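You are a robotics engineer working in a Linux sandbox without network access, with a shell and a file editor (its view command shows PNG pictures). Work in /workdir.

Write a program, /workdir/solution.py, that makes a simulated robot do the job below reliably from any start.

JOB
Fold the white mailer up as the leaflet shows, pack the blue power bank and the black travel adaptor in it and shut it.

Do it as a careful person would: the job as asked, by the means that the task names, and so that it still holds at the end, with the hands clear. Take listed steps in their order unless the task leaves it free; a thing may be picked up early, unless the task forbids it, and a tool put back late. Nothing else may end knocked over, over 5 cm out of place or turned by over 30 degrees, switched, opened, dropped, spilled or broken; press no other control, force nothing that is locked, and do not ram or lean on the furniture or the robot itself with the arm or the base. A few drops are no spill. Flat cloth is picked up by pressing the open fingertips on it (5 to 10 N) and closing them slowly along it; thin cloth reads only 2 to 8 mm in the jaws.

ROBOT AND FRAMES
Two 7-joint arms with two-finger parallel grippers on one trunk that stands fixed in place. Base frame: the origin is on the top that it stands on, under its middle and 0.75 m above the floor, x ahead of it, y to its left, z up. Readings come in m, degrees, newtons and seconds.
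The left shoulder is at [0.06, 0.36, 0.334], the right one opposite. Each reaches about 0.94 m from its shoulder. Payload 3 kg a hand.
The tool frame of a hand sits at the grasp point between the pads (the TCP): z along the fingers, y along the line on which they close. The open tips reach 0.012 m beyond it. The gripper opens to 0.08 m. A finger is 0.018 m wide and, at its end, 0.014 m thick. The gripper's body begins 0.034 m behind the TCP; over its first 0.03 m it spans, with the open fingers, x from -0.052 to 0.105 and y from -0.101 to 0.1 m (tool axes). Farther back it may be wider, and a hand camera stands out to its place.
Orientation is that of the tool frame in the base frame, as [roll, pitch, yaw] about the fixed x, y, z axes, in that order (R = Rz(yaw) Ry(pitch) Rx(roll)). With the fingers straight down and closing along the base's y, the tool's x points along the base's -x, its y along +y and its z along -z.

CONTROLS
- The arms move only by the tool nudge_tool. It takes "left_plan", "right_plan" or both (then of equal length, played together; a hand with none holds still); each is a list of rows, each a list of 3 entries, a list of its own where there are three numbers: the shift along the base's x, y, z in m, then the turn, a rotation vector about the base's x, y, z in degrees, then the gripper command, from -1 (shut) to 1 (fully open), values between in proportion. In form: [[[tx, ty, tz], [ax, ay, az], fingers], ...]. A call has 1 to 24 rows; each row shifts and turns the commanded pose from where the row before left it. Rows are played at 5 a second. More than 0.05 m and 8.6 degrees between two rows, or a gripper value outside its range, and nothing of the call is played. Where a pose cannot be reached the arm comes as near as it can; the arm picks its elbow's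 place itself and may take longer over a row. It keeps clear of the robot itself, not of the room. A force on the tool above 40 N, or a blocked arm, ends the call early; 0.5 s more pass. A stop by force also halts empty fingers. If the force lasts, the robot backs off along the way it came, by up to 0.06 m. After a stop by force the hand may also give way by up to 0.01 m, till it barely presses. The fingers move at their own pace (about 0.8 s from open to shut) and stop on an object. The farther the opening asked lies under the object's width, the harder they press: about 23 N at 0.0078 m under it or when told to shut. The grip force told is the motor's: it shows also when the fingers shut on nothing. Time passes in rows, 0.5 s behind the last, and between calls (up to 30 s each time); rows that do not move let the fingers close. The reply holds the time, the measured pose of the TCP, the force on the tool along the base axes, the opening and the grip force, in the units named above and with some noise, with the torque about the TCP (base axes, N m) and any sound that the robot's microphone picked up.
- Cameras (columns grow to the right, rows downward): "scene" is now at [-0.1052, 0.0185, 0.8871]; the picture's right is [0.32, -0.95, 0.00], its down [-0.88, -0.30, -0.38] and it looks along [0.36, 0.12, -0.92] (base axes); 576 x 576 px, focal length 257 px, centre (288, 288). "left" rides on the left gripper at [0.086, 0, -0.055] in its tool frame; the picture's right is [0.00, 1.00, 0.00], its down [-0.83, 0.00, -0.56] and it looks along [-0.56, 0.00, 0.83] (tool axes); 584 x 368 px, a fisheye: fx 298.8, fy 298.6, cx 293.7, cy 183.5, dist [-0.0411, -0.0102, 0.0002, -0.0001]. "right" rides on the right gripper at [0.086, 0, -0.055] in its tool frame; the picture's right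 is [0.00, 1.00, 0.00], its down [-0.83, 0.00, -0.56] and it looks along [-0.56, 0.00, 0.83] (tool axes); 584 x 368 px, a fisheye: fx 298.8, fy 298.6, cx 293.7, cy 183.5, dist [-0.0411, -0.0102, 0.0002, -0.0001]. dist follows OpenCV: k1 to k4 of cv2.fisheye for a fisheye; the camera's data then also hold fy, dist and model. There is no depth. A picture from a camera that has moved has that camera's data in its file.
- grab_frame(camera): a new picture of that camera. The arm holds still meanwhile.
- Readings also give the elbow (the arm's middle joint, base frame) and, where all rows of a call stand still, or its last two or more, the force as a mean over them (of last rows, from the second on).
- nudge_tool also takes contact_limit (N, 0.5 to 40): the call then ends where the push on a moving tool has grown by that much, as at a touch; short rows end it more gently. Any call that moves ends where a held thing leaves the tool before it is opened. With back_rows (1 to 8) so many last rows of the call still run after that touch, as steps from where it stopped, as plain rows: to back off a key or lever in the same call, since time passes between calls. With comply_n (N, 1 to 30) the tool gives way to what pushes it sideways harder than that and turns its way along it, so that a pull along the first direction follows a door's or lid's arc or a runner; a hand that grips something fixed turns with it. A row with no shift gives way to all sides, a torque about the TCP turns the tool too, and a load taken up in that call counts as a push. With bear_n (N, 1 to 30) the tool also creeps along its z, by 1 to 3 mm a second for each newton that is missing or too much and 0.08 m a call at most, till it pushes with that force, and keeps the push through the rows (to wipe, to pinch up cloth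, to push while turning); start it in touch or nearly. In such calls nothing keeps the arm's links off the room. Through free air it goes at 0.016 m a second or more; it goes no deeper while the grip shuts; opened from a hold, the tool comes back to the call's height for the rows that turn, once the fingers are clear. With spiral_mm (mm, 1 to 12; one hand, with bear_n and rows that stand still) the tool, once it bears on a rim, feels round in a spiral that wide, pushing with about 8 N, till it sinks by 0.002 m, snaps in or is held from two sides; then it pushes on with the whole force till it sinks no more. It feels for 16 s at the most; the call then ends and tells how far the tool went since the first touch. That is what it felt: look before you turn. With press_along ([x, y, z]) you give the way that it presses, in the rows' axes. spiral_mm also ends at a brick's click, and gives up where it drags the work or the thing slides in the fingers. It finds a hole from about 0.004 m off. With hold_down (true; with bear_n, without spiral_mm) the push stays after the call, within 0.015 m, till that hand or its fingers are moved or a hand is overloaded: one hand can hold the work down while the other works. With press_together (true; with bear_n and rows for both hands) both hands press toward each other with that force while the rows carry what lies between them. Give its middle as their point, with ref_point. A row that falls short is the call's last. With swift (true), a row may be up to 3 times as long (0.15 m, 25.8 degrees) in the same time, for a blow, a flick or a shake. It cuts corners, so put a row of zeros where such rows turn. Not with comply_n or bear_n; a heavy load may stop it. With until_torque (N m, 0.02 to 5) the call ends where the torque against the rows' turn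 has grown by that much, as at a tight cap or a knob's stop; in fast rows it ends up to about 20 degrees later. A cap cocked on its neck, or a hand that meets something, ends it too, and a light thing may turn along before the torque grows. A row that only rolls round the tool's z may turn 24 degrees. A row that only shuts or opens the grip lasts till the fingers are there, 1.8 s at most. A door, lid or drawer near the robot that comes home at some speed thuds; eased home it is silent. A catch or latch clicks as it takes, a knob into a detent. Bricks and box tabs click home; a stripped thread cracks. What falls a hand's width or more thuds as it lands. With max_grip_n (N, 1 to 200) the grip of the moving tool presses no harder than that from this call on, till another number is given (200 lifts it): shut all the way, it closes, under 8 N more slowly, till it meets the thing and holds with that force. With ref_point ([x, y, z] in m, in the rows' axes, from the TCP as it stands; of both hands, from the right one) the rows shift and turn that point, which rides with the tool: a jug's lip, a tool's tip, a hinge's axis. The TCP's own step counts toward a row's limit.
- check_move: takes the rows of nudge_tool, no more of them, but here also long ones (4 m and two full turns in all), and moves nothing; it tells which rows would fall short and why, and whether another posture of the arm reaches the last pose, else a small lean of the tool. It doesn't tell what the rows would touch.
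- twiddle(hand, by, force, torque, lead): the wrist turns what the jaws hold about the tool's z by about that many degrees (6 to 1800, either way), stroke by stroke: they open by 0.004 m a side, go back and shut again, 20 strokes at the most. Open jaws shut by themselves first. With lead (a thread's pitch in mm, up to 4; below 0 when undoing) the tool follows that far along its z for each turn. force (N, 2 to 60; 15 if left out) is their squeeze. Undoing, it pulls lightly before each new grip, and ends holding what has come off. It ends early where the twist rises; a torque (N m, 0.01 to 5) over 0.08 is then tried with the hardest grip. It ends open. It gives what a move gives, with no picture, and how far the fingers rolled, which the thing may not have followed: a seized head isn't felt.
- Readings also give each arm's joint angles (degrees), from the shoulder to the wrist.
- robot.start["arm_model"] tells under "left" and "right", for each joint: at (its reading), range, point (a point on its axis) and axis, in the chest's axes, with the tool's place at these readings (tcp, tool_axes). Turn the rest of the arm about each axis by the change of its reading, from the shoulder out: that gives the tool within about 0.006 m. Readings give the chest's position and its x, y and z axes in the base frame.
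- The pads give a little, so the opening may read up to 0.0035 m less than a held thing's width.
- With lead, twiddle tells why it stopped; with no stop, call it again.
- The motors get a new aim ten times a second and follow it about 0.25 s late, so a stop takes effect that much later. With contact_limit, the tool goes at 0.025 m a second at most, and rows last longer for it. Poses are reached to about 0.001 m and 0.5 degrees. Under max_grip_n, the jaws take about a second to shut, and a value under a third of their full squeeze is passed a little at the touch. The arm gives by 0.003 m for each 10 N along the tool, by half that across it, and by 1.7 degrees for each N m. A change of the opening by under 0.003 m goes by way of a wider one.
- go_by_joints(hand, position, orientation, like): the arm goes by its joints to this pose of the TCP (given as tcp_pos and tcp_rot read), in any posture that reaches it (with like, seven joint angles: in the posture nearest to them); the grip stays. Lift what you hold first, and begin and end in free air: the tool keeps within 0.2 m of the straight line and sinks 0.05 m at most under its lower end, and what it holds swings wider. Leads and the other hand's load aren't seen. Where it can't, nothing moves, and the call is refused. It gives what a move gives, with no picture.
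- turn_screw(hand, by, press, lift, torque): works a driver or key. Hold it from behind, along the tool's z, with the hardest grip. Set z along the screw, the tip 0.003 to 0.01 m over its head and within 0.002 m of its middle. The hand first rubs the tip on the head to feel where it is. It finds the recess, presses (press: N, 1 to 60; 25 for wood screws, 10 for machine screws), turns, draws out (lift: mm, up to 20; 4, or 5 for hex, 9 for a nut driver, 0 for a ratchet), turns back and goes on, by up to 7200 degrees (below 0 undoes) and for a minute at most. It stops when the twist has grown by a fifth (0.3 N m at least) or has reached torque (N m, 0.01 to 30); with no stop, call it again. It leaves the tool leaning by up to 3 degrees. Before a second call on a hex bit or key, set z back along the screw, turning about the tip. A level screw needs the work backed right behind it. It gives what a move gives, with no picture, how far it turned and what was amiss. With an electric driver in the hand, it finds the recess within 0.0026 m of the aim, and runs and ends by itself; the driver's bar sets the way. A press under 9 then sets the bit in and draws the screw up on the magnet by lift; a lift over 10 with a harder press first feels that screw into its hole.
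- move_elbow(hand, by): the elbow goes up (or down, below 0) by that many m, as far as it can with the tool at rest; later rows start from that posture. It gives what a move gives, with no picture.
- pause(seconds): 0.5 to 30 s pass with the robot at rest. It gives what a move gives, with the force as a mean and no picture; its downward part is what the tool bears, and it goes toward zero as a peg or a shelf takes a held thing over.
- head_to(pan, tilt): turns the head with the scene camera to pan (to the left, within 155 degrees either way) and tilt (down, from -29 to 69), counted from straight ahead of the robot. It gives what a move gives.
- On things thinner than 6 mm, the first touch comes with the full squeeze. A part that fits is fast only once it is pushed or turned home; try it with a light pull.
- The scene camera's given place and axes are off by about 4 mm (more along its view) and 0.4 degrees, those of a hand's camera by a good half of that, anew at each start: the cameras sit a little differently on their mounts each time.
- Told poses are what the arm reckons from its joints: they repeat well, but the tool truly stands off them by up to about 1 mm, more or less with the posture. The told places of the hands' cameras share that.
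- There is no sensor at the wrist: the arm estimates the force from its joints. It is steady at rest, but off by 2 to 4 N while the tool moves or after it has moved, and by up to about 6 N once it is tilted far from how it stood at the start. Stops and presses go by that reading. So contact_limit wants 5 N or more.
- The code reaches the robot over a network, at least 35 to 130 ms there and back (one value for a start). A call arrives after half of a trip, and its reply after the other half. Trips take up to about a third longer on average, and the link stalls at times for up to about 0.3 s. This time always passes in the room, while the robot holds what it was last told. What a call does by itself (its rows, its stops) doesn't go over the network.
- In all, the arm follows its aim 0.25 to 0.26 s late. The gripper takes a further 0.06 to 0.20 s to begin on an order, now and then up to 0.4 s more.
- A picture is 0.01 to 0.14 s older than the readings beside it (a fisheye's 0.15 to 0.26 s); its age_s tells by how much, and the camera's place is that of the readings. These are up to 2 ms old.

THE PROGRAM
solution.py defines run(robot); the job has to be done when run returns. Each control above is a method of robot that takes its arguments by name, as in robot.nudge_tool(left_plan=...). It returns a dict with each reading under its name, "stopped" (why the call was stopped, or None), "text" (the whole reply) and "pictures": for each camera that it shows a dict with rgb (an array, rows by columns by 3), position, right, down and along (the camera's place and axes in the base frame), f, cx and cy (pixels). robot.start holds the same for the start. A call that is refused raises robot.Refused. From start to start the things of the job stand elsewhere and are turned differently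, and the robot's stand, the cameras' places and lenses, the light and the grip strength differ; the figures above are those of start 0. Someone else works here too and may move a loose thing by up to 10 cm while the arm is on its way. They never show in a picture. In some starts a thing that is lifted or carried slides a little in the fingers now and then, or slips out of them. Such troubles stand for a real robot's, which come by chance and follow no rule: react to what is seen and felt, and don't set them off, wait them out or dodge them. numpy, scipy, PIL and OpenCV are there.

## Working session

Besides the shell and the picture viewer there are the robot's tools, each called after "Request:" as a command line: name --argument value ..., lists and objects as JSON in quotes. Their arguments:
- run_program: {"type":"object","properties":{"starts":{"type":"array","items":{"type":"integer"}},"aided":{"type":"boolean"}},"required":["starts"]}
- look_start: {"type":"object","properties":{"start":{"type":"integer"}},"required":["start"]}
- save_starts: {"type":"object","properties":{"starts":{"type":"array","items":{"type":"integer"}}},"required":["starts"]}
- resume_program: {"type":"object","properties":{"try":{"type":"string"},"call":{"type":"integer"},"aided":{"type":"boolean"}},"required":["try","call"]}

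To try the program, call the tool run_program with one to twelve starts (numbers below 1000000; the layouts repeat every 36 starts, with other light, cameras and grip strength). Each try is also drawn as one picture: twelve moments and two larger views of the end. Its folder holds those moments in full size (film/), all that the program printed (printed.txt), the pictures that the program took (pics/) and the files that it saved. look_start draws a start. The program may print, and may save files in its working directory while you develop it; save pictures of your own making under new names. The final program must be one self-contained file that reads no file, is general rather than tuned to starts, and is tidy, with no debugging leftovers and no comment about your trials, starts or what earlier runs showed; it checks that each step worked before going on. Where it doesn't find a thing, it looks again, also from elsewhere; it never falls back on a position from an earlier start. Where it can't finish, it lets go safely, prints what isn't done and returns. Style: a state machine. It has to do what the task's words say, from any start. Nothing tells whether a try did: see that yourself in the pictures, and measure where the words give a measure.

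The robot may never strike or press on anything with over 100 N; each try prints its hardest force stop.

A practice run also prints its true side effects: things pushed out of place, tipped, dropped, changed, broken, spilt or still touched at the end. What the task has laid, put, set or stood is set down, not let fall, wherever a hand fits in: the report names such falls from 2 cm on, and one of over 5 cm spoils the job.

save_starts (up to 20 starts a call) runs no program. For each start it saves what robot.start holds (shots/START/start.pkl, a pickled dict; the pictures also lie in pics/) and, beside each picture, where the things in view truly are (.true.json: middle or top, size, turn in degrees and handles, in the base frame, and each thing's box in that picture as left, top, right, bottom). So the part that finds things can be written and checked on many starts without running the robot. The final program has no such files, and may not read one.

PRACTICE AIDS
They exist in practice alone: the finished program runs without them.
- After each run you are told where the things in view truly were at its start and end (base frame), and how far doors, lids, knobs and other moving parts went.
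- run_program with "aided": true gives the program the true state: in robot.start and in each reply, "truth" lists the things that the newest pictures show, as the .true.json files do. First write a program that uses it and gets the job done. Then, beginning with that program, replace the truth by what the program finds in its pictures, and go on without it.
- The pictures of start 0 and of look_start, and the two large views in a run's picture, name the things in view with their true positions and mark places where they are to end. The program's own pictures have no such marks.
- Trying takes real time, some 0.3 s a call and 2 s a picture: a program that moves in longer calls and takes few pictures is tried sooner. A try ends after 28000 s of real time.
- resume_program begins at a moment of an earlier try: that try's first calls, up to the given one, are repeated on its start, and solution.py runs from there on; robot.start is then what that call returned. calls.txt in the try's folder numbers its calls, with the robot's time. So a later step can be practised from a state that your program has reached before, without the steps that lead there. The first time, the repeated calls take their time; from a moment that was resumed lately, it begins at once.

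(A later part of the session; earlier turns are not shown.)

```bash
cd /workdir/dev; cat src/a_geo.py src/b_arm.py
```

```text
import math
from collections import namedtuple

import cv2
import numpy as np
from scipy.spatial.transform import Rotation

# ---------------------------------------------------------------------------- geometry

Pose = namedtuple("Pose", "p R")
HANDS = ("left", "right")
SIDE = {"left": 1, "right": -1}
OTHER = {"left": "right", "right": "left"}
UP = np.array([0.0, 0.0, 1.0])
DOWN = np.diag([-1.0, 1.0, -1.0])
TIP = 0.0124
TIP_CORNERS = np.array([(x, y, TIP) for x in (-0.009, 0.009) for y in (-0.0145, 0.0145)])


class Trouble(Exception):
    """A step that did not work."""


def vec(*values):
    return np.array(values, float)


def heading(degrees):
    return vec(math.cos(math.radians(degrees)), math.sin(math.radians(degrees)), 0)


def bearing(v):
    return math.degrees(math.atan2(v[1], v[0]))


def wrap(degrees, middle=0.0):
    return (degrees - middle + 180) % 360 - 180 + middle


def about(axis, degrees):
    return Rotation.from_rotvec(np.asarray(axis) * degrees, degrees=True).as_matrix()


def turned(v, degrees):
    """Plane vectors turned about the origin; broadcasts."""
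    c, s = np.cos(np.radians(degrees)), np.sin(np.radians(degrees))
    return np.stack([c * v[..., 0] - s * v[..., 1], s * v[..., 0] + c * v[..., 1]], -1)


def attitude(yaw, lean=0.0, toward=0.0):
    """Fingers down with the camera on the side opposite to yaw, the wrist leaning toward a bearing."""
    return about(heading(toward + 90), lean) @ about(UP, yaw) @ DOWN


def extent(R, direction):
    """How far the shut fingertips stand out from the TCP along a direction."""
    return float((TIP_CORNERS @ R.T @ direction).max())


def tip_over(point, height, R):
    """The pose with the shut fingertips over a point and their lowest corner at a height."""
    p = vec(point[0], point[1], 0) - R[:, 2] * TIP
    p[2] = height + extent(R, -UP)
    return Pose(p, R)


def shifted(pose, shift):
    return Pose(pose.p + shift, pose.R)


# ---------------------------------------------------------------------------- model of the arms

FOOT = {"left": vec(0.06, 0.36, 0), "right": vec(0.06, -0.36, 0)}
JOINT_LOW = vec(-164, -99, -164, 6, -164, -33, -209)
JOINT_HIGH = vec(164, 99, 164, 174, 164, 179, 119)
LINKS = ((0, 0.333, 0), (0, 0, -90), (0, 0.316, 90), (0.0825, 0, 90), (-0.0825, 0.384, -90), (0, 0, 90),
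         (0.088, 0, 90))
# Capsules (link, end, end, radius); link 7 is the tool frame.
CAPSULES = ((0, (0, 0, -0.27), (0, 0, -0.2), 0.075), (0, (0, 0, -0.15), (0, 0, 0), 0.06),
            (0, (0, -0.07, 0), (0, 0.07, 0), 0.06), (2, (0, 0, -0.22), (0, 0, -0.07), 0.06),
            (2, (0.0825, -0.06, 0), (0.0825, 0.06, 0), 0.055), (4, (0, 0, -0.32), (0, 0, -0.2), 0.055),
            (4, (0, -0.04, -0.2), (0, -0.085, -0.05), 0.04), (4, (0, 0, 0), (0, -0.08, 0), 0.05),
            (5, (0.088, -0.01, 0), (0.088, 0.04, 0), 0.046), (6, (0, 0, 0.06), (0, 0, 0.09), 0.045),
            (7, (0, -0.075, -0.068), (0, 0.075, -0.068), 0.034), (7, (0.04, 0, -0.09), (0.088, 0, -0.062), 0.022))
BALLS_EACH = 5
WRIST_BALLS = slice(6 * BALLS_EACH, None)
POST = np.array([(0, 0, 0.02, 0.05)] + [(x, 0, 0.085, 0.032) for x in (-0.08, -0.04, 0, 0.025, 0.048)]
                + [(-0.16 * (z - 0.1), 0, z, 0.022) for z in np.arange(0.12, 0.85, 0.03)])


def link_frames(hand, q):
    m = -SIDE[hand]
    angles = np.radians([m * q[0], q[1], m * q[2], -q[3], m * q[4], 180 - q[5], m * q[6] + 180])
    frame, frames = np.eye(4), []
    frame[:3, 3] = FOOT[hand] + 0.001 * UP
    for (a, d, twist), angle in zip(LINKS, angles):
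        ct, st = math.cos(math.radians(twist)), math.sin(math.radians(twist))
        c, s = math.cos(angle), math.sin(angle)
        frame = frame @ np.array([[c, -s, 0, a], [s * ct, c * ct, -st, -st * d], [s * st, c * st, ct, ct * d],
                                  [0, 0, 0, 1]])
        frames.append(frame)
    tool = frame.copy()
    tool[:3, 3] += 0.2072 * frame[:3, 2]
    return frames + [tool]


def polar(hand, pose):
    """A pose as seen from the arm's foot: bearing, radius, height, twist of the hand and its lean."""
    offset = pose.p - FOOT[hand]
    azimuth = bearing(offset)
    R = about(UP, -azimuth) @ pose.R
    axis = np.cross(UP, -R[:, 2])
    lean = axis * math.degrees(math.acos(np.clip(-R[2, 2], -1, 1))) / max(np.linalg.norm(axis), 1e-9)
    level = about(lean, -1) @ R
    twist = wrap(bearing(-level[:, 0]), -45 * SIDE[hand])
    return vec(azimuth, math.hypot(*offset[:2]), pose.p[2], twist, lean[0], lean[1])


def from_polar(hand, values):
    azimuth, radius, height, twist, lean_x, lean_y = values
    R = about(UP, azimuth) @ about(vec(lean_x, lean_y, 0), 1) @ about(UP, twist) @ DOWN
    return Pose(FOOT[hand] + radius * heading(azimuth) + height * UP, R)


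def posture(hand, pose):
    """Joint angles with the elbow up that reach a pose, or None."""
    m = -SIDE[hand]
    azimuth, _, _, twist, _, _ = polar(hand, pose)
    q = vec(m * azimuth, 15, 0, 145, 0, 20, np.clip(-m * twist, -205, 115))
    for i in range(40):
        frames = link_frames(hand, q)
        tool = frames[7]
        error = np.r_[pose.p - tool[:3, 3], 0.3 * Rotation.from_matrix(pose.R @ tool[:3, :3].T).as_rotvec()]
        if i > 8 and np.linalg.norm(error) < 1e-4:
            return q
        axes = np.array([f[:3, 2] for f in frames[:7]]) * vec(m, 1, m, -1, m, -1, m)[:, None]
        arms = tool[:3, 3] - np.array([f[:3, 3] for f in frames[:7]])
        jacobian = np.vstack([np.cross(axes, arms).T, 0.3 * axes.T])
        inverse = jacobian.T @ np.linalg.inv(jacobian @ jacobian.T + 1e-5 * np.eye(6))
        change = np.degrees(inverse @ error)
        if i < 8:
            change -= 0.6 * (np.eye(7) - inverse @ jacobian) @ (q * vec(0, 0, 1, 0, 1, 0, 0))
        q = np.clip(q + change * min(1, 20 / max(np.abs(change).max(), 1e-9)), JOINT_LOW, JOINT_HIGH)
    return None


def balls(hand, q):
    """The arm as balls: rows of x, y, z, radius."""
    frames, rows = link_frames(hand, q), []
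    for link, a, b, radius in CAPSULES:
        points = np.linspace(a, b, BALLS_EACH) @ frames[link][:3, :3].T + frames[link][:3, 3]
        rows.append(np.c_[points, np.full(BALLS_EACH, radius)])
    return np.vstack(rows)


def gap_between(a, b):
    return float((np.linalg.norm(a[:, None, :3] - b[None, :, :3], axis=2) - a[:, None, 3] - b[None, :, 3]).min())


def clearance(hand, q, other_q):
    """The least room between an arm and its own foot, the post and the other arm."""
    own = balls(hand, q)
    return min(gap_between(own[WRIST_BALLS], own[:3 * BALLS_EACH]),
               gap_between(own, np.vstack([POST, balls(OTHER[hand], other_q)])))


# ---------------------------------------------------------------------------- moving the arms

OPEN = 0.08


def rest_pose(hand):
    return Pose(FOOT[hand] + vec(0.36, 0, 0.26), attitude(0))


class Rig:
    """Keeps track of the commanded poses and turns paths of poses into rows."""

    def __init__(self, robot):
        self.robot = robot
        self.reading = robot.start
        self.aim = {hand: self.pose(hand) for hand in HANDS}
        self.opening = {hand: self.gap(hand) for hand in HANDS}

    def call(self, name, **arguments):
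        reply = getattr(self.robot, name)(**arguments)
        if "time_s" in reply:
            self.reading = reply
        return reply

    def pose(self, hand):
        R = Rotation.from_euler("xyz", self.reading[hand + "_tcp_rot"], degrees=True).as_matrix()
        return Pose(vec(*self.reading[hand + "_tcp_pos"]), R)

    def joints(self, hand):
        return vec(*self.reading[hand + "_joint angles"])

    def force(self, hand):
        return vec(*self.reading[hand + "_contact_force"])

    def gap(self, hand):
        return self.reading[hand + "_finger_gap"]

    def rows(self, paths, step):
        rows = {hand: [] for hand in paths}
        last = {hand: self.aim[hand] for hand in paths}
        for i in range(max(len(path) for path in paths.values())):
            moves = {}
            for hand, path in paths.items():
                pose = path[min(i, len(path) - 1)]
                moves[hand] = (pose.p - last[hand].p,
                               Rotation.from_matrix(pose.R @ last[hand].R.T).as_rotvec(degrees=True))
                last[hand] = pose
            count = max(1, *(math.ceil(max(np.linalg.norm(shift) / step, np.linalg.norm(turn) / 8.4) - 1e-6)
                             for shift, turn in moves.values()))
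            for hand, (shift, turn) in moves.items():
                rows[hand] += [((shift / count).tolist(), (turn / count).tolist())] * count
        return rows, last

    def move(self, paths, step=0.048, wait=0, **options):
        """Plays a pose or a list of poses for each hand named; False if it was stopped or fell short."""
        paths = {hand: [path] if isinstance(path, Pose) else path for hand, path in paths.items()}
        rows, ends = self.rows(paths, step)
        plans = {hand: [[list(shift), list(turn), float(np.clip(2 * self.opening[hand] / OPEN - 1, -1, 1))]
                        for shift, turn in rows[hand] + [([0, 0, 0], [0, 0, 0])] * wait] for hand in paths}
        count = len(next(iter(plans.values())))
        size = math.ceil(count / math.ceil(count / 24))
        for first in range(0, count, size):
            reply = self.call("nudge_tool", **{hand + "_plan": plan[first:first + size]
                                               for hand, plan in plans.items()}, **options)
            if reply["stopped"] or "out of reach" in reply["text"]:
                self.aim.update({hand: self.pose(hand) for hand in paths})
                return False
        self.aim.update(ends)
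        return True

    def must(self, paths, **options):
        if not self.move(paths, **options):
            raise Trouble("a move was stopped or fell short")

    def grip(self, hand, opening, **options):
        self.opening[hand] = opening
        self.move({hand: self.aim[hand]}, **options)

    def by(self, hand, shift, **options):
        return self.move({hand: shifted(self.aim[hand], shift)}, **options)

    def swing(self, goals):
        """Takes hands through free air, each round its own foot, and puts their elbows right."""
        ends = {hand: (polar(hand, self.aim[hand]), polar(hand, goal)) for hand, goal in goals.items()}
        for count in range(1, 60):
            paths = {hand: [from_polar(hand, values) for values in np.linspace(a, b, count + 1)[1:]]
                     for hand, (a, b) in ends.items()}
            if len(next(iter(self.rows(paths, 0.048)[0].values()))) == count:
                break
        arrived = self.move(paths)
        for hand, goal in goals.items():
            q = posture(hand, goal)
            if q is not None and (not arrived or np.abs(q - self.joints(hand)).max() > 35):
                try:
                    reply = self.call("go_by_joints", hand=hand, position=goal.p.tolist(), like=q.tolist(),
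                                      orientation=Rotation.from_matrix(goal.R).as_euler("xyz", degrees=True).tolist())
                    self.aim[hand] = self.pose(hand) if reply["stopped"] else goal
                except self.robot.Refused:
                    pass
            if np.linalg.norm(self.pose(hand).p - goal.p) > 0.01:
                raise Trouble("the %s hand did not get to its place" % hand)

    def rest(self, *hands):
        goals = {hand: rest_pose(hand) for hand in hands if np.linalg.norm(self.aim[hand].p - rest_pose(hand).p) > 0.02}
        if goals:
            self.swing(goals)

    def ease(self, hand, pose):
        """How far a pose keeps from the joints' ends and from the rest of the robot: 1 is ample, under 0 too little."""
        q = posture(hand, pose)
        if q is None:
            return -1.0
        joints = min((q - JOINT_LOW).min(), (JOINT_HIGH - q).min() + 2, (q[5] + 4) * 1.2, (100 - abs(q[4])) / 2)
        room = clearance(hand, q, posture(OTHER[hand], rest_pose(OTHER[hand])))
        return min(1.0, (joints - 4) / 12, (room - 0.012) / 0.03)
```

```bash
cd /workdir/dev; cat lib.py fold.py push.py mk.sh last.sh
```

```text
import numpy as np, json, math
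from scipy.spatial.transform import Rotation as Rot
DOWN=np.diag([-1.,1,-1])
def Rx(a): return Rot.from_euler('x',a,degrees=True).as_matrix()
def Ry(a): return Rot.from_euler('y',a,degrees=True).as_matrix()
def Rz(a): return Rot.from_euler('z',a,degrees=True).as_matrix()
def rpy(R): return Rot.from_matrix(R).as_euler('xyz',degrees=True).tolist()
def V(*a): return np.array(a,float)
CAM=V(0.086,0,-0.055)
LOG=open('log.txt','w')
def log(*a):
    print(*a,file=LOG); LOG.flush()
np.set_printoptions(precision=4,suppress=True,linewidth=200)
SH={'front wall':'F','back wall':'B','lid':'L','tuck flap':'T','left front ear':'lfe','right front ear':'rfe','left back ear':'lbe','right back ear':'rbe','left outer wall':'lo','left wall top':'lt','left inner wall':'li','right outer wall':'ro','right wall top':'rt','right inner wall':'ri','left lid wing':'lw','right lid wing':'rw'}
class Rig:
    def __init__(s,robot):
        s.robot=robot; s.r=robot.start; s.cmd={}; s.g={}; s.box=None; s.ang={}; s.n=0; s.things={}
        for h in ('left','right'):
            s.cmd[h]=s.pose(h); s.g[h]=s.r[h+'_finger_gap'] if s.r[h+'_grip_force']<3 else 0
        s.take(s.r)
    def pose(s,h): return V(*s.r[h+'_tcp_pos']),Rot.from_euler('xyz',s.r[h+'_tcp_rot'],degrees=True).as_matrix()
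    def take(s,r):
        if 'time_s' in r: s.r=r
        s.seen={}
        tr=r.get('truth',[])
        if isinstance(tr,dict): tr=tr.get('things',[])
        for t in tr:
            n=t['name']; s.things[n]=t
            if n=='white mailer': s.box=(V(*t['centre']),t['yaw'],t.get('tilt'))
            elif n.startswith('white mailer ') and n[13:] in SH: s.ang[SH[n[13:]]]=t['now']; s.seen[SH[n[13:]]]=t['now']
    def call(s,name,**kw):
        r=getattr(s.robot,name)(**kw); s.n+=1; s.take(r); return r
    def say(s,tag,hands='lr'):
        r=s.r; o=f"[{s.n}] {tag} t={r['time_s']:.1f}"
        for h in ('left','right'):
            if h[0] in hands: o+=f" | {h[0]} {V(*r[h+'_tcp_pos'])} e{np.round((s.pose(h)[0]-s.cmd[h][0])*1000,1)} F{V(*r[h+'_contact_force'])} g{r[h+'_finger_gap']*1000:.1f}"+(' q'+str(np.round(r[h+'_joint angles']).astype(int).tolist()).replace(' ','') if 'q' in hands else '')
        if r['stopped']: o+=' STOP '+str(r['stopped'])[:90]
        extra=[l for l in r['text'].split('\n') if not l.startswith(('left_','right_','time_s','chest','head pan','pictures','truth','left joints','right joints','stopped','stops so far'))]
        log(o,'| box',s.box[0],s.box[1],s.box[2],' '.join(f'{k}={v:.0f}' for k,v in s.seen.items() if abs(v)>0.5),' '.join(extra)[:300])
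    def look(s,c='scene'): return s.call('grab_frame',camera=c)
    def goj(s,h,p,R,like=None):
        kw=dict(like=[float(v) for v in (nominal(h,p,R)[0] if like is None else like)])
        s.call('go_by_joints',hand=h,position=[float(v) for v in p],orientation=rpy(R),**kw); s.cmd[h]=(np.array(p,float),R)
    def move(s,left=None,right=None,step=0.04,turn=8,hold=0,**kw):
        """waypoints (p,R,gap); lists of equal length"""
        W={h:(w if isinstance(w,list) else [w]) for h,w in (('left',left),('right',right)) if w is not None}
        rows={h:[] for h in W}; cur={h:(s.cmd[h][0],s.cmd[h][1],s.g[h]) for h in W}
        for i in range(max(len(w) for w in W.values())):
            n=1; D={}
            for h in W:
                p,R,g=W[h][min(i,len(W[h])-1)]
                p=cur[h][0] if p is None else np.array(p,float); R=cur[h][1] if R is None else R; g=cur[h][2] if g is None else g
                dp=p-cur[h][0]; dr=Rot.from_matrix(R@cur[h][1].T).as_rotvec(degrees=True)
                n=max(n,math.ceil(np.linalg.norm(dp)/step-1e-9),math.ceil(np.linalg.norm(dr)/turn-1e-9)); D[h]=(dp,dr,cur[h][2],g); cur[h]=(p,R,g)
            for h in W:
                dp,dr,g0,g=D[h]
                for k in range(n): rows[h].append([(dp/n).tolist(),(dr/n).tolist(),float(np.clip(g/0.04-1,-1,1))])
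        for h in W:
            for k in range(hold): rows[h].append([[0,0,0],[0,0,0],rows[h][-1][2]])
        N=len(next(iter(rows.values())))
        for a in range(0,N,24):
            r=s.call('nudge_tool',**{h+'_plan':rows[h][a:a+24] for h in W},**kw)
            if r['stopped']: break
        for h in W:
            s.g[h]=cur[h][2]
            s.cmd[h]=s.pose(h) if r['stopped'] or (h+' hand out of reach') in r['text'] else cur[h][:2]
        return r
    def B(s,x,y,z):
        c,yaw,_=s.box; return V(c[0],c[1],0)+Rz(yaw)@V(x,y,z)
    def BR(s): return Rz(s.box[1])
# ---- fold helpers
TIPC=np.array([[a*0.009,b*0.0145,0.0124] for a in(-1,1) for b in(-1,1)])
UP=V(0,0,1)
def sup(R,n): return float((TIPC@R.T@n).max())
def lean(v,a):
    v=V(v[0],v[1],0); v/=np.linalg.norm(v); return Rot.from_rotvec(np.cross(UP,v)*np.radians(a)).as_matrix()
def over(R,p,z):
    """TCP such that the middle of the tip stands over p, lowest point at z"""
    q=V(p[0],p[1],0)-R@V(0,0,0.0124); q[2]=z+sup(R,-UP); return q
def other(h): return 'left' if h=='right' else 'right'
def hold(g,h,p,R,z=0.003,deep=0.006,joints=True):
    if joints: g.goj(h,over(R,p,z+0.08),R)
    g.move(**{h:(over(R,p,z+0.005),R,0.0)},step=0.02,hold=1)
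    g.move(**{h:(over(R,p,z-deep),R,0.0)},step=0.002,hold=1)
def lift(g,h,dz=0.06,d=(0,0,0)):
    g.move(**{h:(g.cmd[h][0]+V(0,0,dz)+V(*d),None,None)},step=0.02)
class Flap:
    def __init__(s,g,X,Y,u,L,R):
        s.o=g.B(X,Y,0); s.u=g.BR()@V(u[0],u[1],0); s.L=L; s.R=R
    def at(s,d,z):
        """pose with the pushing lower edge of the tip at distance d from the hinge and height z"""
        p=s.o-s.R@V(0,0,0.0124); p[2]=0
        p=p+s.u*(d-(p-s.o)@s.u+sup(s.R,-s.u)); p[2]=z+sup(s.R,-UP); return (p,s.R,0.0)
    def arc(s,a,lap,bias=0):
        sn,c=np.sin(np.radians(a)),np.cos(np.radians(a))
        if a<=90: return s.at(s.L*c+0.0015*sn-bias,max(0.001,0.0015+s.L*sn-lap))
        r=s.L-lap; return s.at(r*c+0.0015*sn,0.0015+r*sn-0.0015*c)
def raise_flap(g,f,h,hp,RH,key,deep=0.007):
    o=other(h); L=f.L
    g.move(**{h:f.at(L+0.012,0.008),o:(over(RH,hp,0.008),RH,0)},step=0.02,hold=1); g.move(**{h:f.at(L+0.012,0.001)},step=0.003)
    g.move(**{h:f.at(L-0.003,0.001)},step=0.003,hold=1); g.say('pushed',h[0])
    f.o=f.o-0.003*f.u
    g.move(**{o:(over(RH,hp,0.003-deep),RH,0)},step=0.002,hold=1); g.say('hold',o[0])
    g.move(**{h:[f.at(L-0.003,0.001)]+[f.arc(a,0.0005,0.003) for a in np.linspace(0,42,12)]},hold=2); g.say('lift',h[0])
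    g.move(**{h:[f.arc(42,0.0005,-0.004),f.at(L+0.006,L*0.6),f.at(L+0.006,L*0.33-0.011)]},step=0.015,hold=1); g.say('rest',h[0])
    g.move(**{h:[f.arc(a,0.011,0.003) for a in np.linspace(18,60,10)]},step=0.005,hold=1); g.say('60',h[0])
    return g.ang.get(key,60)>45
# ---- the flat blank and how it slides
HALF=np.array([(0.012,-0.134),(0.090,-0.134),(0.090,-0.132),(0.121,-0.130),(0.146,-0.116),(0.146,-0.0628),(0.166,-0.0628),(0.166,-0.0588),(0.243,-0.056),
 (0.243,0.056),(0.166,0.0588),(0.166,0.0628),(0.146,0.0628),(0.146,0.116),(0.121,0.130),(0.090,0.132),(0.082,0.137),(0.093,0.138),(0.105,0.144),(0.121,0.157),(0.133,0.170),
 (0.145,0.187),(0.145,0.224),(0.082,0.246),(0.082,0.253),(0.0765,0.253),(0.0765,0.298),(0.071,0.312),(0.057,0.318)])
OUTLINE=np.vstack([HALF,HALF[::-1]*(-1,1)])
MIDDLE=V(0,0.061); GYRE=0.15
BASE={'left':V(0.06,0.36),'right':V(0.06,-0.36)}
def turn2(v,a):
    c,s=np.cos(a),np.sin(a); return np.stack([c*v[...,0]-s*v[...,1],s*v[...,0]+c*v[...,1]],-1)
def push_table():
    """seats of the fingertip (x, y), way in, force directions"""
    r=0.012; seats=[]
    def edge(a,b,n):
        a,b=V(*a),V(*b); t=(b-a)/np.linalg.norm(b-a); nin=V(-t[1],t[0])
        for p in np.linspace(a,b,n): seats.append((p-r*nin,nin,(-14,0,14)))
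    edge((0.035,-0.134),(0.095,-0.134),3); edge((0.146,-0.101),(0.146,-0.095),1); edge((0.185,-0.058),(0.22,-0.057),2); edge((0.243,-0.035),(0.243,0.035),3)
    edge((0.22,0.057),(0.185,0.058),2); edge((0.146,0.095),(0.146,0.101),1); edge((0.145,0.205),(0.145,0.21),1); edge((0.125,0.231),(0.115,0.2345),1); edge((0.0765,0.285),(0.0765,0.29),1); edge((0.04,0.318),(0.0,0.318),2)
    d=math.sqrt(0.5)
    seats+=[(V(0.158,-0.075),V(-d,d),(-50,-25,0,25,50)),(V(0.158,0.075),V(-d,-d),(-50,-25,0,25,50)),(V(0.127,0.143),V(-1,-0.1),(-50,-25,0,25,50)),(V(0.089,0.256),V(-0.82,-0.57),(-40,-20,0,20,40))]
    seats+=[(p*(-1,1),n*(-1,1),a) for p,n,a in seats if p[0]>1e-6]
    S=np.array([p for p,n,A in seats for a in A])-MIDDLE; N=np.array([n for p,n,A in seats for a in A]); F=np.array([turn2(n,math.radians(a)) for p,n,A in seats for a in A])
    w=(S[:,0]*F[:,1]-S[:,1]*F[:,0])/GYRE**2; w=np.where(np.abs(w)<1e-3,1e-3,w)
    speed=np.hypot(F[:,0]-w*S[:,1],F[:,1]+w*S[:,0]); F=F/speed[:,None]; w=w/speed
    lengths=V(0.008,0.016,0.026,0.04,0.06,0.08,0.105,0.13,0.16,0.19,0.22,0.25)
    A=w[:,None]*lengths; pole=np.stack([-F[:,1],F[:,0]],-1)[:,None]/w[:,None,None]
    shift=pole-turn2(pole,A); tip=shift+turn2(S[:,None],A)
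    return dict(seat=S,way=N,turn=A,shift=shift,tip=np.concatenate([(S-0.03*N)[:,None],S[:,None],tip],1),length=lengths)
PUSH=push_table()
def can_push(h,P,room):
    x,y=P[...,0],P[...,1]; r=np.hypot(x-BASE[h][0],y-BASE[h][1]); out=y*np.sign(BASE[h][1])
    return (r>0.32)&(r<0.72)&(x>np.where(out>0.15,0.2,0.15 if h=='left' else 0.135))&(out>-0.16)&(out<0.62)&(room.hand(P)>0.035)
RIM=OUTLINE[[3,4,8,9,21,22,27,28]]; RIM=np.vstack([RIM,RIM*(-1,1),[(0,-0.134),(0,0.318),(0.243,0),(-0.243,0)]])-MIDDLE
def wrap(a): return (a+np.pi)%(2*np.pi)-np.pi
def plan_slide(pose,goal,room,depth=8,width=30):
    """First move of the cheapest found series of edge pushes (to turn) and drags (to shift)."""
    def mid(p): return np.r_[p[:2]+turn2(MIDDLE,p[2]),p[2]]
    def trouble(N): return room.trouble(N[:,None,:2]+turn2(RIM[None],N[:,2:]))
    G=mid(goal); start=mid(pose)
    spots=np.array([(x,y) for x in np.arange(0.11,0.26,0.035) for y in np.arange(-0.16,0.17,0.08)]+[G[:2]])
    S=start[None]; cost=np.zeros(1); first=np.zeros((1,3),int); best=(1e9,None,0)
    if abs(wrap(start[2]-G[2]))<0.035: return dict(shift=G[:2]-start[:2],steps=1,cost=0)
    for step in range(depth):
        tip=S[:,None,None,:2]+turn2(PUSH['tip'][None],S[:,2][:,None,None])
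        ok=[np.logical_and.accumulate(can_push(h,tip,room),2)[:,:,2:] for h in BASE]
        i,j,k=np.nonzero(ok[0]|ok[1])
        N=np.c_[S[i,:2]+turn2(PUSH['shift'][j,k],S[i,2]),S[i,2]+PUSH['turn'][j,k]]
        bad=np.zeros(ok[0].shape); bad[i,j,k]=trouble(N)
        C=cost[i]+1+np.maximum.accumulate(bad,2)[i,j,k]+(PUSH['length'][k]/0.25)**2*0.6
        right=ok[1][i,j,k]&(~ok[0][i,j,k]|(tip[i,j,1,1]+tip[i,j,k+2,1]>0))
        M=np.c_[j,k,right] if step==0 else first[i]
        i,j=np.indices((len(S),len(spots))).reshape(2,-1); D=np.c_[spots[j],S[i,2]]; way=np.hypot(*(D-S[i])[:,:2].T)
        CD=cost[i]+0.7+way/0.1+np.maximum(trouble(D),trouble((D+S[i])/2))+10*(way<0.02)
        N,C,M=np.vstack([N,D]),np.r_[C,CD],np.vstack([M,np.c_[j,j*0-1,j*0] if step==0 else first[i]])
        off=np.abs(wrap(N[:,2]-G[2])); rest=np.hypot(*(N-G)[:,:2].T)/0.1
        total=C+rest+np.where(off<0.06,off/0.06,50+20*off); b=total.argmin()
        if total[b]<best[0]: best=(total[b],M[b],step+1)
        order=np.argsort(C+0.7*rest+off/0.3)[:3000]; cell=np.round(N[order]/(0.03,0.04,0.2)).astype(int)
        keep=order[np.sort(np.unique(cell,axis=0,return_index=True)[1])[:width]]
        S,cost,first=N[keep],C[keep],M[keep]
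        if cost.min()+1>best[0]: break
    j,k,h=best[1]
    if k<0: return dict(shift=spots[j]-start[:2],steps=best[2],cost=best[0])
    a=pose[2]+PUSH['turn'][j,k]
    return dict(hand=list(BASE)[h],path=start[:2]+turn2(PUSH['tip'][j,:k+3],pose[2]),after=np.r_[start[:2]+turn2(PUSH['shift'][j,k],pose[2])-turn2(MIDDLE,a),a],steps=best[2],cost=best[0],seat=PUSH['seat'][j]+MIDDLE,j=j,k=k)
class Room:
    """true stand, for practice"""
    def __init__(s,kind,discs=()):
        s.table=(-0.45,0.38) if kind=='A' else (-0.1,0.72)
        s.boxes=[(-0.41,-0.12,-0.25,0.5),(-0.14,0.11,0.67,0.95)] if kind=='A' else [(0.42,0.7,-0.53,0.52)]+([(0.19,0.43,-0.53,-0.30)] if kind=='B' else [])
        s.boxes+=[(x-0.04,x+0.04,y-0.04,y+0.04) for x,y in discs]
    def hand(s,P):
        d=np.full(P.shape[:-1],1.0)
        for x0,x1,y0,y1 in s.boxes:
            dx=np.maximum(x0-P[...,0],P[...,0]-x1); dy=np.maximum(y0-P[...,1],P[...,1]-y1)
            d=np.minimum(d,np.hypot(np.maximum(dx,0),np.maximum(dy,0))+np.minimum(np.maximum(dx,dy),0))
        return d
    def trouble(s,P):
        hit=np.maximum(0.02-s.hand(P).min(1),0); off=np.maximum(np.maximum(P[...,0]-s.table[1],s.table[0]-P[...,0]).max(1)-0.08,0)
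        return (hit/0.015)**2+(off/0.04)**2
#!/bin/bash
cd /workdir; cat dev/lib.py dev/kin.py "$@" > solution.py; python3 -m py_compile solution.py
#!/bin/bash
cd /workdir; cut -c1-${1:-230} $(ls -d runs/*|tail -1)/log.txt
```

```bash
cd /workdir/dev; cat e9.py; cat e5.py; cat kin.py; cat cam.py; cat ../shots/0/pics/*scene*.true.json 2>/dev/null | head -c 5000; ls ../shots/0 ../shots/0/pics
```

```text
def run(robot):
    g=Rig(robot); log(g.box,g.ang)
    RL=g.BR()@DOWN; RR=g.BR()@Rz(180)@DOWN
    g.move(left=(None,None,0),right=(None,None,0))
    f=Flap(g,0.082,0.206,(1,0),0.063,RR); hp=g.B(-0.055,0.232,0)
    g.goj('right',f.at(0.075,0.08)[0],RR); g.goj('left',over(RL,hp,0.08),RL)
    g.look('scene')
    if not raise_flap(g,f,'right',hp,RL,'rw'): return
    g.move(right=[f.arc(a,0.011) for a in (70,80,90,100,110,120)],hold=1); g.say('120','r')
    lift(g,'left',0.05,(0.03,0.06,0)); g.say('released','l')
    for a in (130,140,150,160,170,178):
        r=g.move(right=[f.arc(a-5,0.011),f.arc(a,0.011)],hold=2); g.say('%d'%a,'r')
        if r['stopped'] or r['right_contact_force'][2]>15: break
    g.call('pause',seconds=6); g.say('held','r')
    g.move(right=[f.arc(b,0.011) for b in np.arange(a,60,-10)],hold=2); g.say('back','r')
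    g.look('scene')
TIP=0.0124
def run(robot):
    g=Rig(robot); log(g.box)
    Rr=g.BR()@DOWN            # camera on -X side
    Rl=g.BR()@Rz(-180)@DOWN   # camera on the +X side
    g.goj('left',[0.38,0.15,0.2],Rl); g.goj('right',[0.38,-0.17,0.2],Rr); g.say('up','lrq')
    g.look(); log(list(g.seen))
    X=-0.065
    g.move(left=(g.B(0.06,0.0,0.028),Rl,0.08),right=(g.B(X,-0.134-0.014-0.008,0.025),Rr,0),hold=1); g.say('over','lrq')
    g.move(left=(g.B(0.06,0.0,TIP+0.003-0.008),None,None),right=(g.B(X,-0.156,TIP+0.0005),None,None),step=0.003,hold=3); g.say('press')
    B0=g.box
    def P(y,z):
        return V(B0[0][0],B0[0][1],0)+Rz(B0[1])@V(X,y,z)
    for y in (-0.148,-0.146):
        g.move(right=(P(y,TIP+0.0005),None,None),step=0.002,hold=1); g.say('in %.3f'%y,'r')
    L=0.0725; W=0.014
    def arc(a,bias=0):
        s,c=np.sin(np.radians(a)),np.cos(np.radians(a))
        if a<=90: return (P(-0.0615-L*c-W+bias-0.0015*s,TIP+0.0005+L*s-0.010*max(0,a-20)/70),None,None)
        return (P(-0.0615-0.062*c-W-0.0015*s,TIP+0.0015+0.062*s-0.0015*c),None,None)
    a0=0
    for a in (6,14,25,45,60):
        g.move(right=[arc(b,0.002+min(b,20)/20*0.003) for b in np.linspace(a0,a,6)[1:]],hold=1); g.say('arc %d'%a,'r'); a0=a
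        if g.ang['F']<a*0.4: return
    g.look('right')
    for top in (60,90,110,130,150,170):
        if top>60:
            g.move(right=[arc(b) for b in np.arange(a0,top+1,10)],hold=2); g.say('arc %d'%top,'rq')
        a0=max(20,top-80)
        g.move(right=[arc(b) for b in np.arange(top,a0-1,-10)],hold=2); g.say('release','r')
        if top in (90,130): g.call('pause',seconds=3); g.say('wait','r')
    g.look('right'); g.look()
# ---- arm model
LO=np.array([-164,-99,-164,6,-164,-33,-209.]); HI=np.array([164,99,164,174,164,179,119.])
DH=[(0,0.333,0),(0,0,-90),(0,0.316,90),(0.0825,0,90),(-0.0825,0.384,-90),(0,0,90),(0.088,0,90)]
def frames(h,q):
    m=1 if h=='right' else -1
    qs=np.radians([m*q[0],q[1],m*q[2],-q[3],m*q[4],180-q[5],m*q[6]+180])
    T=np.eye(4); T[:3,3]=(0.06,-0.36*m,0.001); out=[]
    for (a,d,al),t in zip(DH,qs):
        ca,sa=math.cos(math.radians(al)),math.sin(math.radians(al)); c,s=math.cos(t),math.sin(t)
        T=T@np.array([[c,-s,0,a],[s*ca,c*ca,-sa,-sa*d],[s*sa,c*sa,ca,ca*d],[0,0,0,1]]); out.append(T)
    E=np.diag([1.,1,1,1]); E[2,3]=0.2072
    out.append(T@E); return out
def jac(h,F):
    m=1 if h=='right' else -1
    sg=np.array([m,1,m,-1,m,-1,m]); A=np.array([f[:3,2] for f in F[:7]])*sg[:,None]; P=np.array([f[:3,3] for f in F[:7]])
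    return np.vstack([np.cross(A,F[7][:3,3]-P).T,0.3*A.T])
def ik(h,p,R,q0,it=40,null=0.0,ref=None):
    q=np.array(q0,float)
    for i in range(it):
        F=frames(h,q); e=np.r_[p-F[7][:3,3],0.3*Rot.from_matrix(R@F[7][:3,:3].T).as_rotvec()]
        if np.linalg.norm(e)<2e-5 and (null==0 or i>15): break
        J=jac(h,F); Ji=J.T@np.linalg.inv(J@J.T+1e-5*np.eye(6)); dq=np.degrees(Ji@e)
        if null and i<15: dq+=null*(np.eye(7)-Ji@J)@((ref-q)*np.array([0,0,1,0,1,0,0]))
        dq*=min(1,20/max(np.abs(dq).max(),1e-9)); q=np.clip(q+dq,LO,HI)
    return q,np.linalg.norm(e)
def nominal(h,p,R):
    m=1 if h=='right' else -1
    az=math.degrees(math.atan2(p[1]+0.36*m,p[0]-0.06)); psi=math.degrees(math.atan2(-R[0,1],R[1,1]))
    q7=(m*(az-psi)+225)%360-225
    return ik(h,np.array(p,float),R,[m*az,15,0,145,0,20,np.clip(q7,-205,115)],null=0.5,ref=np.zeros(7))
import numpy as np, json, cv2
def loadpic(path):
    c=json.load(open(path[:-4]+'.json')); c['rgb']=cv2.imread(path)[:,:,::-1].copy(); return c
def project(c,P):
    d=np.asarray(P,float)-np.array(c['position']); x=d@np.array(c['right']); y=d@np.array(c['down']); z=d@np.array(c['along'])
    if c.get('model')=='fisheye' or 'dist' in c:
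        r=np.hypot(x,y)+1e-12; th=np.arctan2(r,z); k=c['dist']; t=th*(1+k[0]*th**2+k[1]*th**4+k[2]*th**6+k[3]*th**8)
        return np.stack([c['f']*t*x/r+c['cx'],c['fy']*t*y/r+c['cy']],-1)
    z=np.where(z>1e-3,z,1e-3); return np.stack([c['f']*x/z+c['cx'],c['f']*y/z+c['cy']],-1)
def ortho(c,ctr,yaw,X,Y,res,z=0.003):
    xs=np.arange(X[0],X[1],res); ys=np.arange(Y[1],Y[0],-res); gx,gy=np.meshgrid(xs,ys); cs,sn=np.cos(np.radians(yaw)),np.sin(np.radians(yaw))
    P=np.stack([ctr[0]+cs*gx-sn*gy,ctr[1]+sn*gx+cs*gy,gx*0+z],-1); uv=project(c,P).astype('f4')
    return cv2.remap(c['rgb'],uv[...,0],uv[...,1],cv2.INTER_CUBIC)
{"time_s": 0.0, "things": [{"name": "white mailer", "centre": [0.229, 0.227, 0.002], "size": [0.186, 0.123, 0.003], "yaw": 122.0, "tilt": 0, "foot_top_z": [0.0, 0.003], "box": [235, 264, 290, 304]}, {"name": "blue power bank", "centre": [0.151, -0.184, 0.011], "size": [0.054, 0.1, 0.022], "yaw": -51.0, "tilt": 0, "foot_top_z": [0.0, 0.022], "box": [353, 321, 381, 354]}, {"name": "white mailer inside", "top": [0.225, 0.225, 0.003], "size": [0.142, 0.096], "yaw": 122.0}, {"name": "black travel adaptor", "centre": [0.314, 0.6, 0.013], "size": [0.05, 0.056, 0.026], "yaw": -57.0, "tilt": 0, "foot_top_z": [0.0, 0.026], "box": [175, 229, 190, 245]}, {"name": "white mailer right front ear", "centre": [0.249, 0.378, 0.002], "handles": [[0.234, 0.394, 0.002]], "moves": "turns", "axis": [0.85, 0.53, 0.0], "pivot": [0.265, 0.356, 0.002], "now": -0.0, "shut_open": [90.0, 0.0], "box": [225, 258, 236, 275]}, {"name": "white mailer left inner wall", "centre": [0.339, 0.049, 0.002], "handles": [[0.354, 0.025, 0.002]], "moves": "turns", "axis": [-0.85, -0.53, 0.0], "pivot": [0.32, 0.08, 0.002], "now": 0.0, "shut_open": [90.0, 0.0], "box": [303, 258, 329, 288]}, {"name": "white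 mailer left front ear", "centre": [0.373, 0.178, 0.002], "handles": [[0.381, 0.158, 0.002]], "moves": "turns", "axis": [-0.85, -0.53, 0.0], "pivot": [0.36, 0.203, 0.002], "now": -0.0, "shut_open": [90.0, 0.0], "box": [278, 248, 296, 264]}, {"name": "white mailer left wall top", "centre": [0.318, 0.083, 0.002], "moves": "turns", "axis": [-0.85, -0.53, 0.0], "pivot": [0.316, 0.086, 0.002], "now": 0.0, "shut_open": [90.0, 0.0], "box": [302, 261, 311, 288]}, {"name": "white mailer front wall", "centre": [0.312, 0.279, 0.002], "moves": "turns", "axis": [0.53, -0.85, 0.0], "pivot": [0.281, 0.26, 0.002], "now": 0.0, "shut_open": [90.0, 0.0], "box": [233, 249, 282, 274]}, {"name": "white mailer left outer wall", "centre": [0.297, 0.117, 0.002], "moves": "turns", "axis": [-0.85, -0.53, 0.0], "pivot": [0.278, 0.148, 0.002], "now": 0.0, "shut_open": [90.0, 0.0], "box": [283, 260, 310, 293]}, {"name": "white mailer right wall top", "centre": [0.139, 0.371, 0.002], "moves": "turns", "axis": [0.85, 0.53, 0.0], "pivot": [0.141, 0.368, 0.002], "now": 0.0, "shut_open": [90.0, 0.0]}, {"name": "white mailer right outer wall", "centre": [0.16, 0.338, 0.002], "moves": "turns", "axis": [0.85, 0.53, 0.0], "pivot": [0.18, 0.306, 0.002], "now": 0.0, "shut_open": [90.0, 0.0], "box": [218, 274, 240, 307]}, {"name": "white mailer right inner wall", "centre": [0.119, 0.405, 0.002], "handles": [[0.104, 0.429, 0.002]], "moves": "turns", "axis": [0.85, 0.53, 0.0], "pivot": [0.138, 0.374, 0.002], "now": 0.0, "shut_open": [90.0, 0.0]}]}../shots/0:
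pics
start.pkl

../shots/0/pics:
000_left.json
000_left.png
000_left.true.json
000_right.json
000_right.png
000_right.true.json
000_scene.json
000_scene.png
000_scene.true.json
```

View /workdir/start0/pics/000_scene.png

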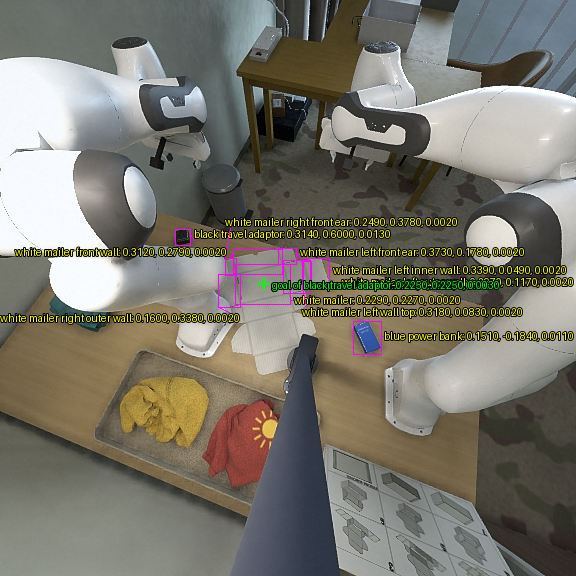

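```bash
cd /workdir; ls -la tmp pics; ls runs/*/pics | head -60
```

```text
pics:
total 8
drwxr-xr-x 2 agent agent 4096 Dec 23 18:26 .
drwxr-xr-x 9 agent agent 4096 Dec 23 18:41 ..

tmp:
total 21124
drwxr-xr-x 2 agent agent    4096 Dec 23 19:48 .
drwxr-xr-x 9 agent agent    4096 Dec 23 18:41 ..
-rw-r--r-- 1 agent agent  516010 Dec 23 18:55 a.png
-rw-r--r-- 1 agent agent 2088579 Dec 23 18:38 b.png
-rw-r--r-- 1 agent agent       0 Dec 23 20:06 log.txt
-rw-r--r-- 1 agent agent 1575088 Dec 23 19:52 m.png
-rw-r--r-- 1 agent agent 2917843 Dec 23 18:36 m0.png
-rw-r--r-- 1 agent agent 2985002 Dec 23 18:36 m12.png
-rw-r--r-- 1 agent agent 2790361 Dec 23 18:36 m18.png
-rw-r--r-- 1 agent agent 2823816 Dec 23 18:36 m24.png
-rw-r--r-- 1 agent agent 2903186 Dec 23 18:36 m30.png
-rw-r--r-- 1 agent agent 3002803 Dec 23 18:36 m6.png
-rw-r--r-- 1 agent agent     694 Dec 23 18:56 t.py
runs/002_start1/pics:
000_left.json
000_left.png
000_right.json
000_right.png
000_scene.json
000_scene.png

runs/004_start9/pics:
000_left.json
000_left.png
000_right.json
000_right.png
000_scene.json
000_scene.png
002_left.json
002_left.png
004_left.json
004_left.png
007_left.json
007_left.png
009_left.json
009_left.png
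011_left.json
011_left.png
013_left.json
013_left.png
016_left.json
016_left.png
019_right.json
019_right.png
021_right.json
021_right.png
024_right.json
024_right.png
025_scene.json
025_scene.png

runs/005_start26/pics:
000_left.json
000_left.png
000_right.json
000_right.png
000_scene.json
000_scene.png
002_right.json
002_right.png
003_left.json
003_left.png
004_scene.json
004_scene.png
020_left.json
020_left.png
028_scene.json
028_scene.png

runs/006_start26/pics:
000_left.json
000_left.png
000_right.json
```

View /workdir/tmp/b.png

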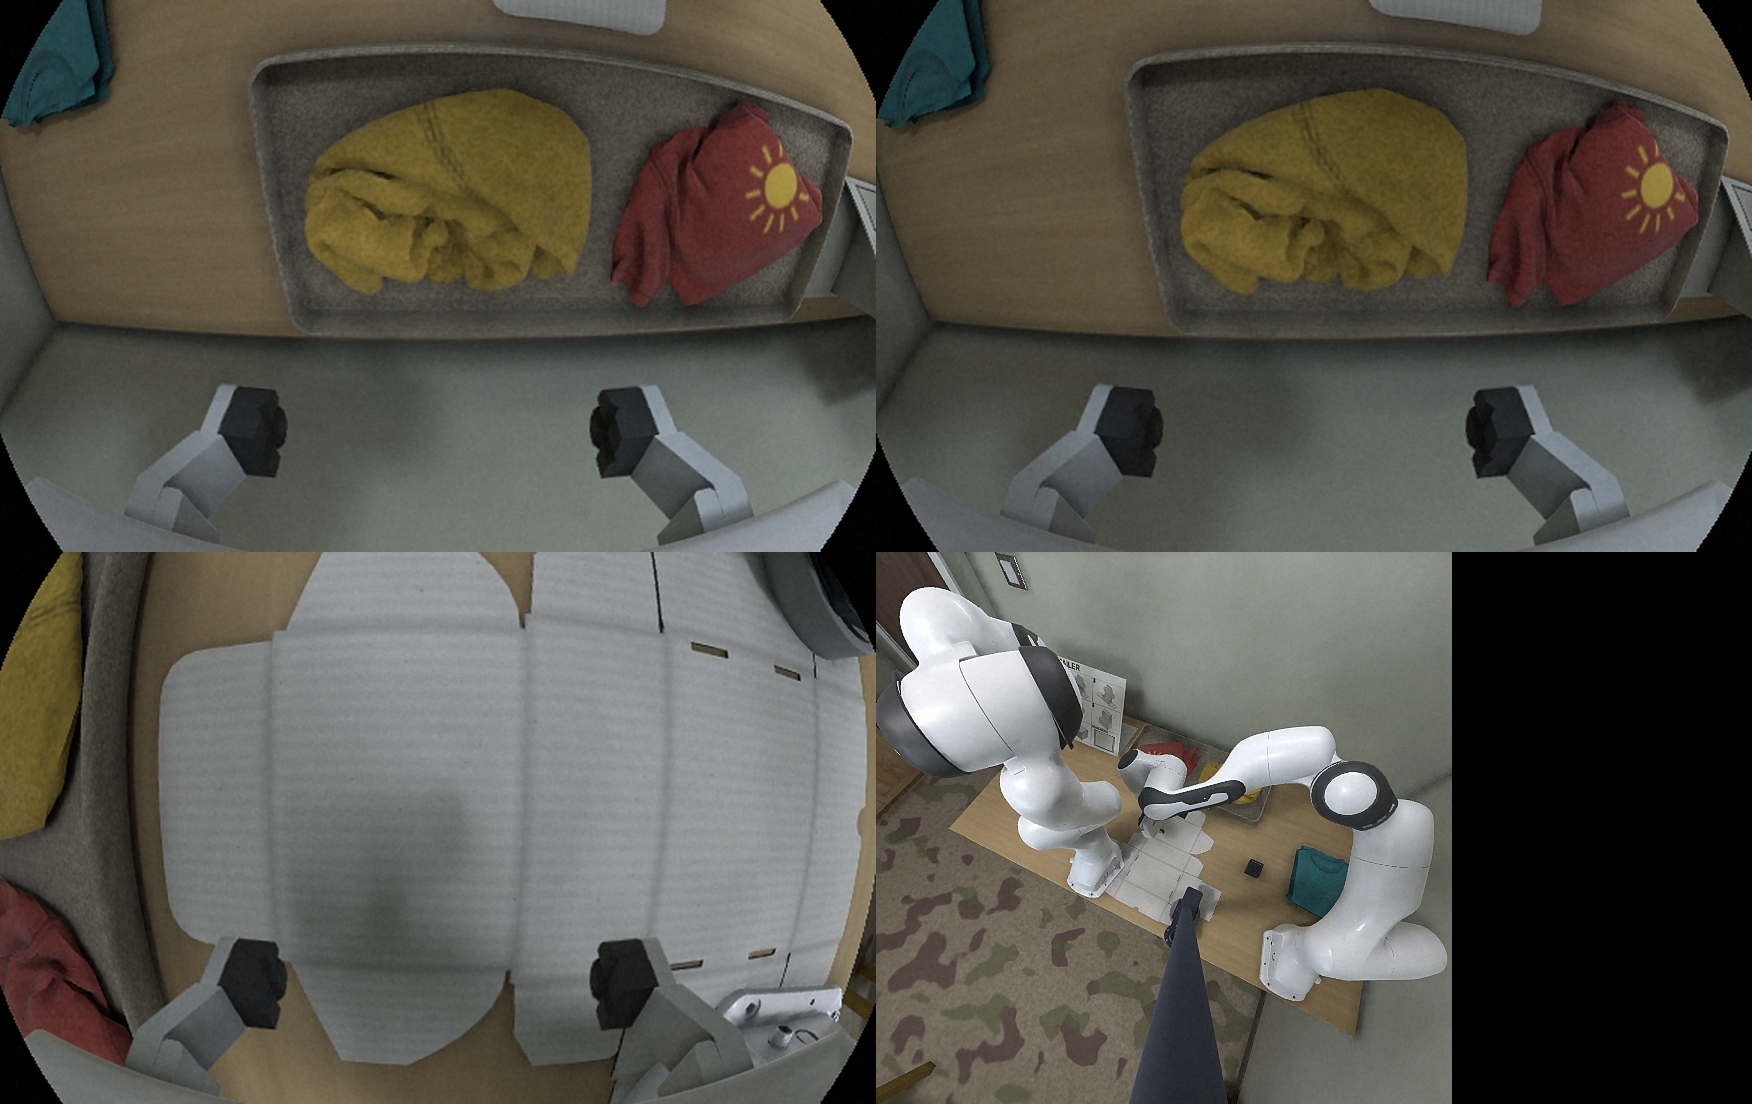

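View /workdir/tmp/a.png

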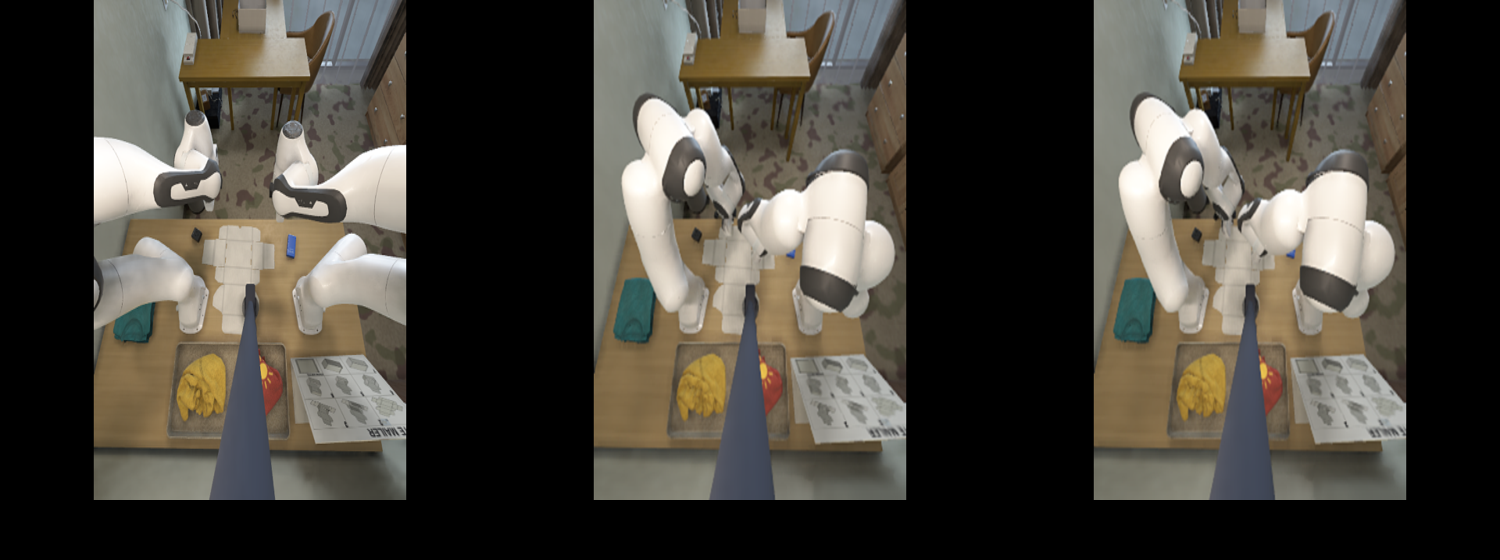

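```bash
cd /workdir; python3 -c "
import cv2,glob,numpy as np
f=sorted(glob.glob('runs/004_start9/pics/*.png'))+sorted(glob.glob('runs/005_start26/pics/*.png'))
print(f)
ims=[cv2.resize(cv2.imread(x),(290,184)) for x in f]
while len(ims)%5: ims.append(ims[0]*0)
cv2.imwrite('tmp/m.png',np.vstack([np.hstack(ims[i:i+5]) for i in range(0,len(ims),5)]))"
```

```text
['runs/004_start9/pics/000_left.png', 'runs/004_start9/pics/000_right.png', 'runs/004_start9/pics/000_scene.png', 'runs/004_start9/pics/002_left.png', 'runs/004_start9/pics/004_left.png', 'runs/004_start9/pics/007_left.png', 'runs/004_start9/pics/009_left.png', 'runs/004_start9/pics/011_left.png', 'runs/004_start9/pics/013_left.png', 'runs/004_start9/pics/016_left.png', 'runs/004_start9/pics/019_right.png', 'runs/004_start9/pics/021_right.png', 'runs/004_start9/pics/024_right.png', 'runs/004_start9/pics/025_scene.png', 'runs/005_start26/pics/000_left.png', 'runs/005_start26/pics/000_right.png', 'runs/005_start26/pics/000_scene.png', 'runs/005_start26/pics/002_right.png', 'runs/005_start26/pics/003_left.png', 'runs/005_start26/pics/004_scene.png', 'runs/005_start26/pics/020_left.png', 'runs/005_start26/pics/028_scene.png']
```

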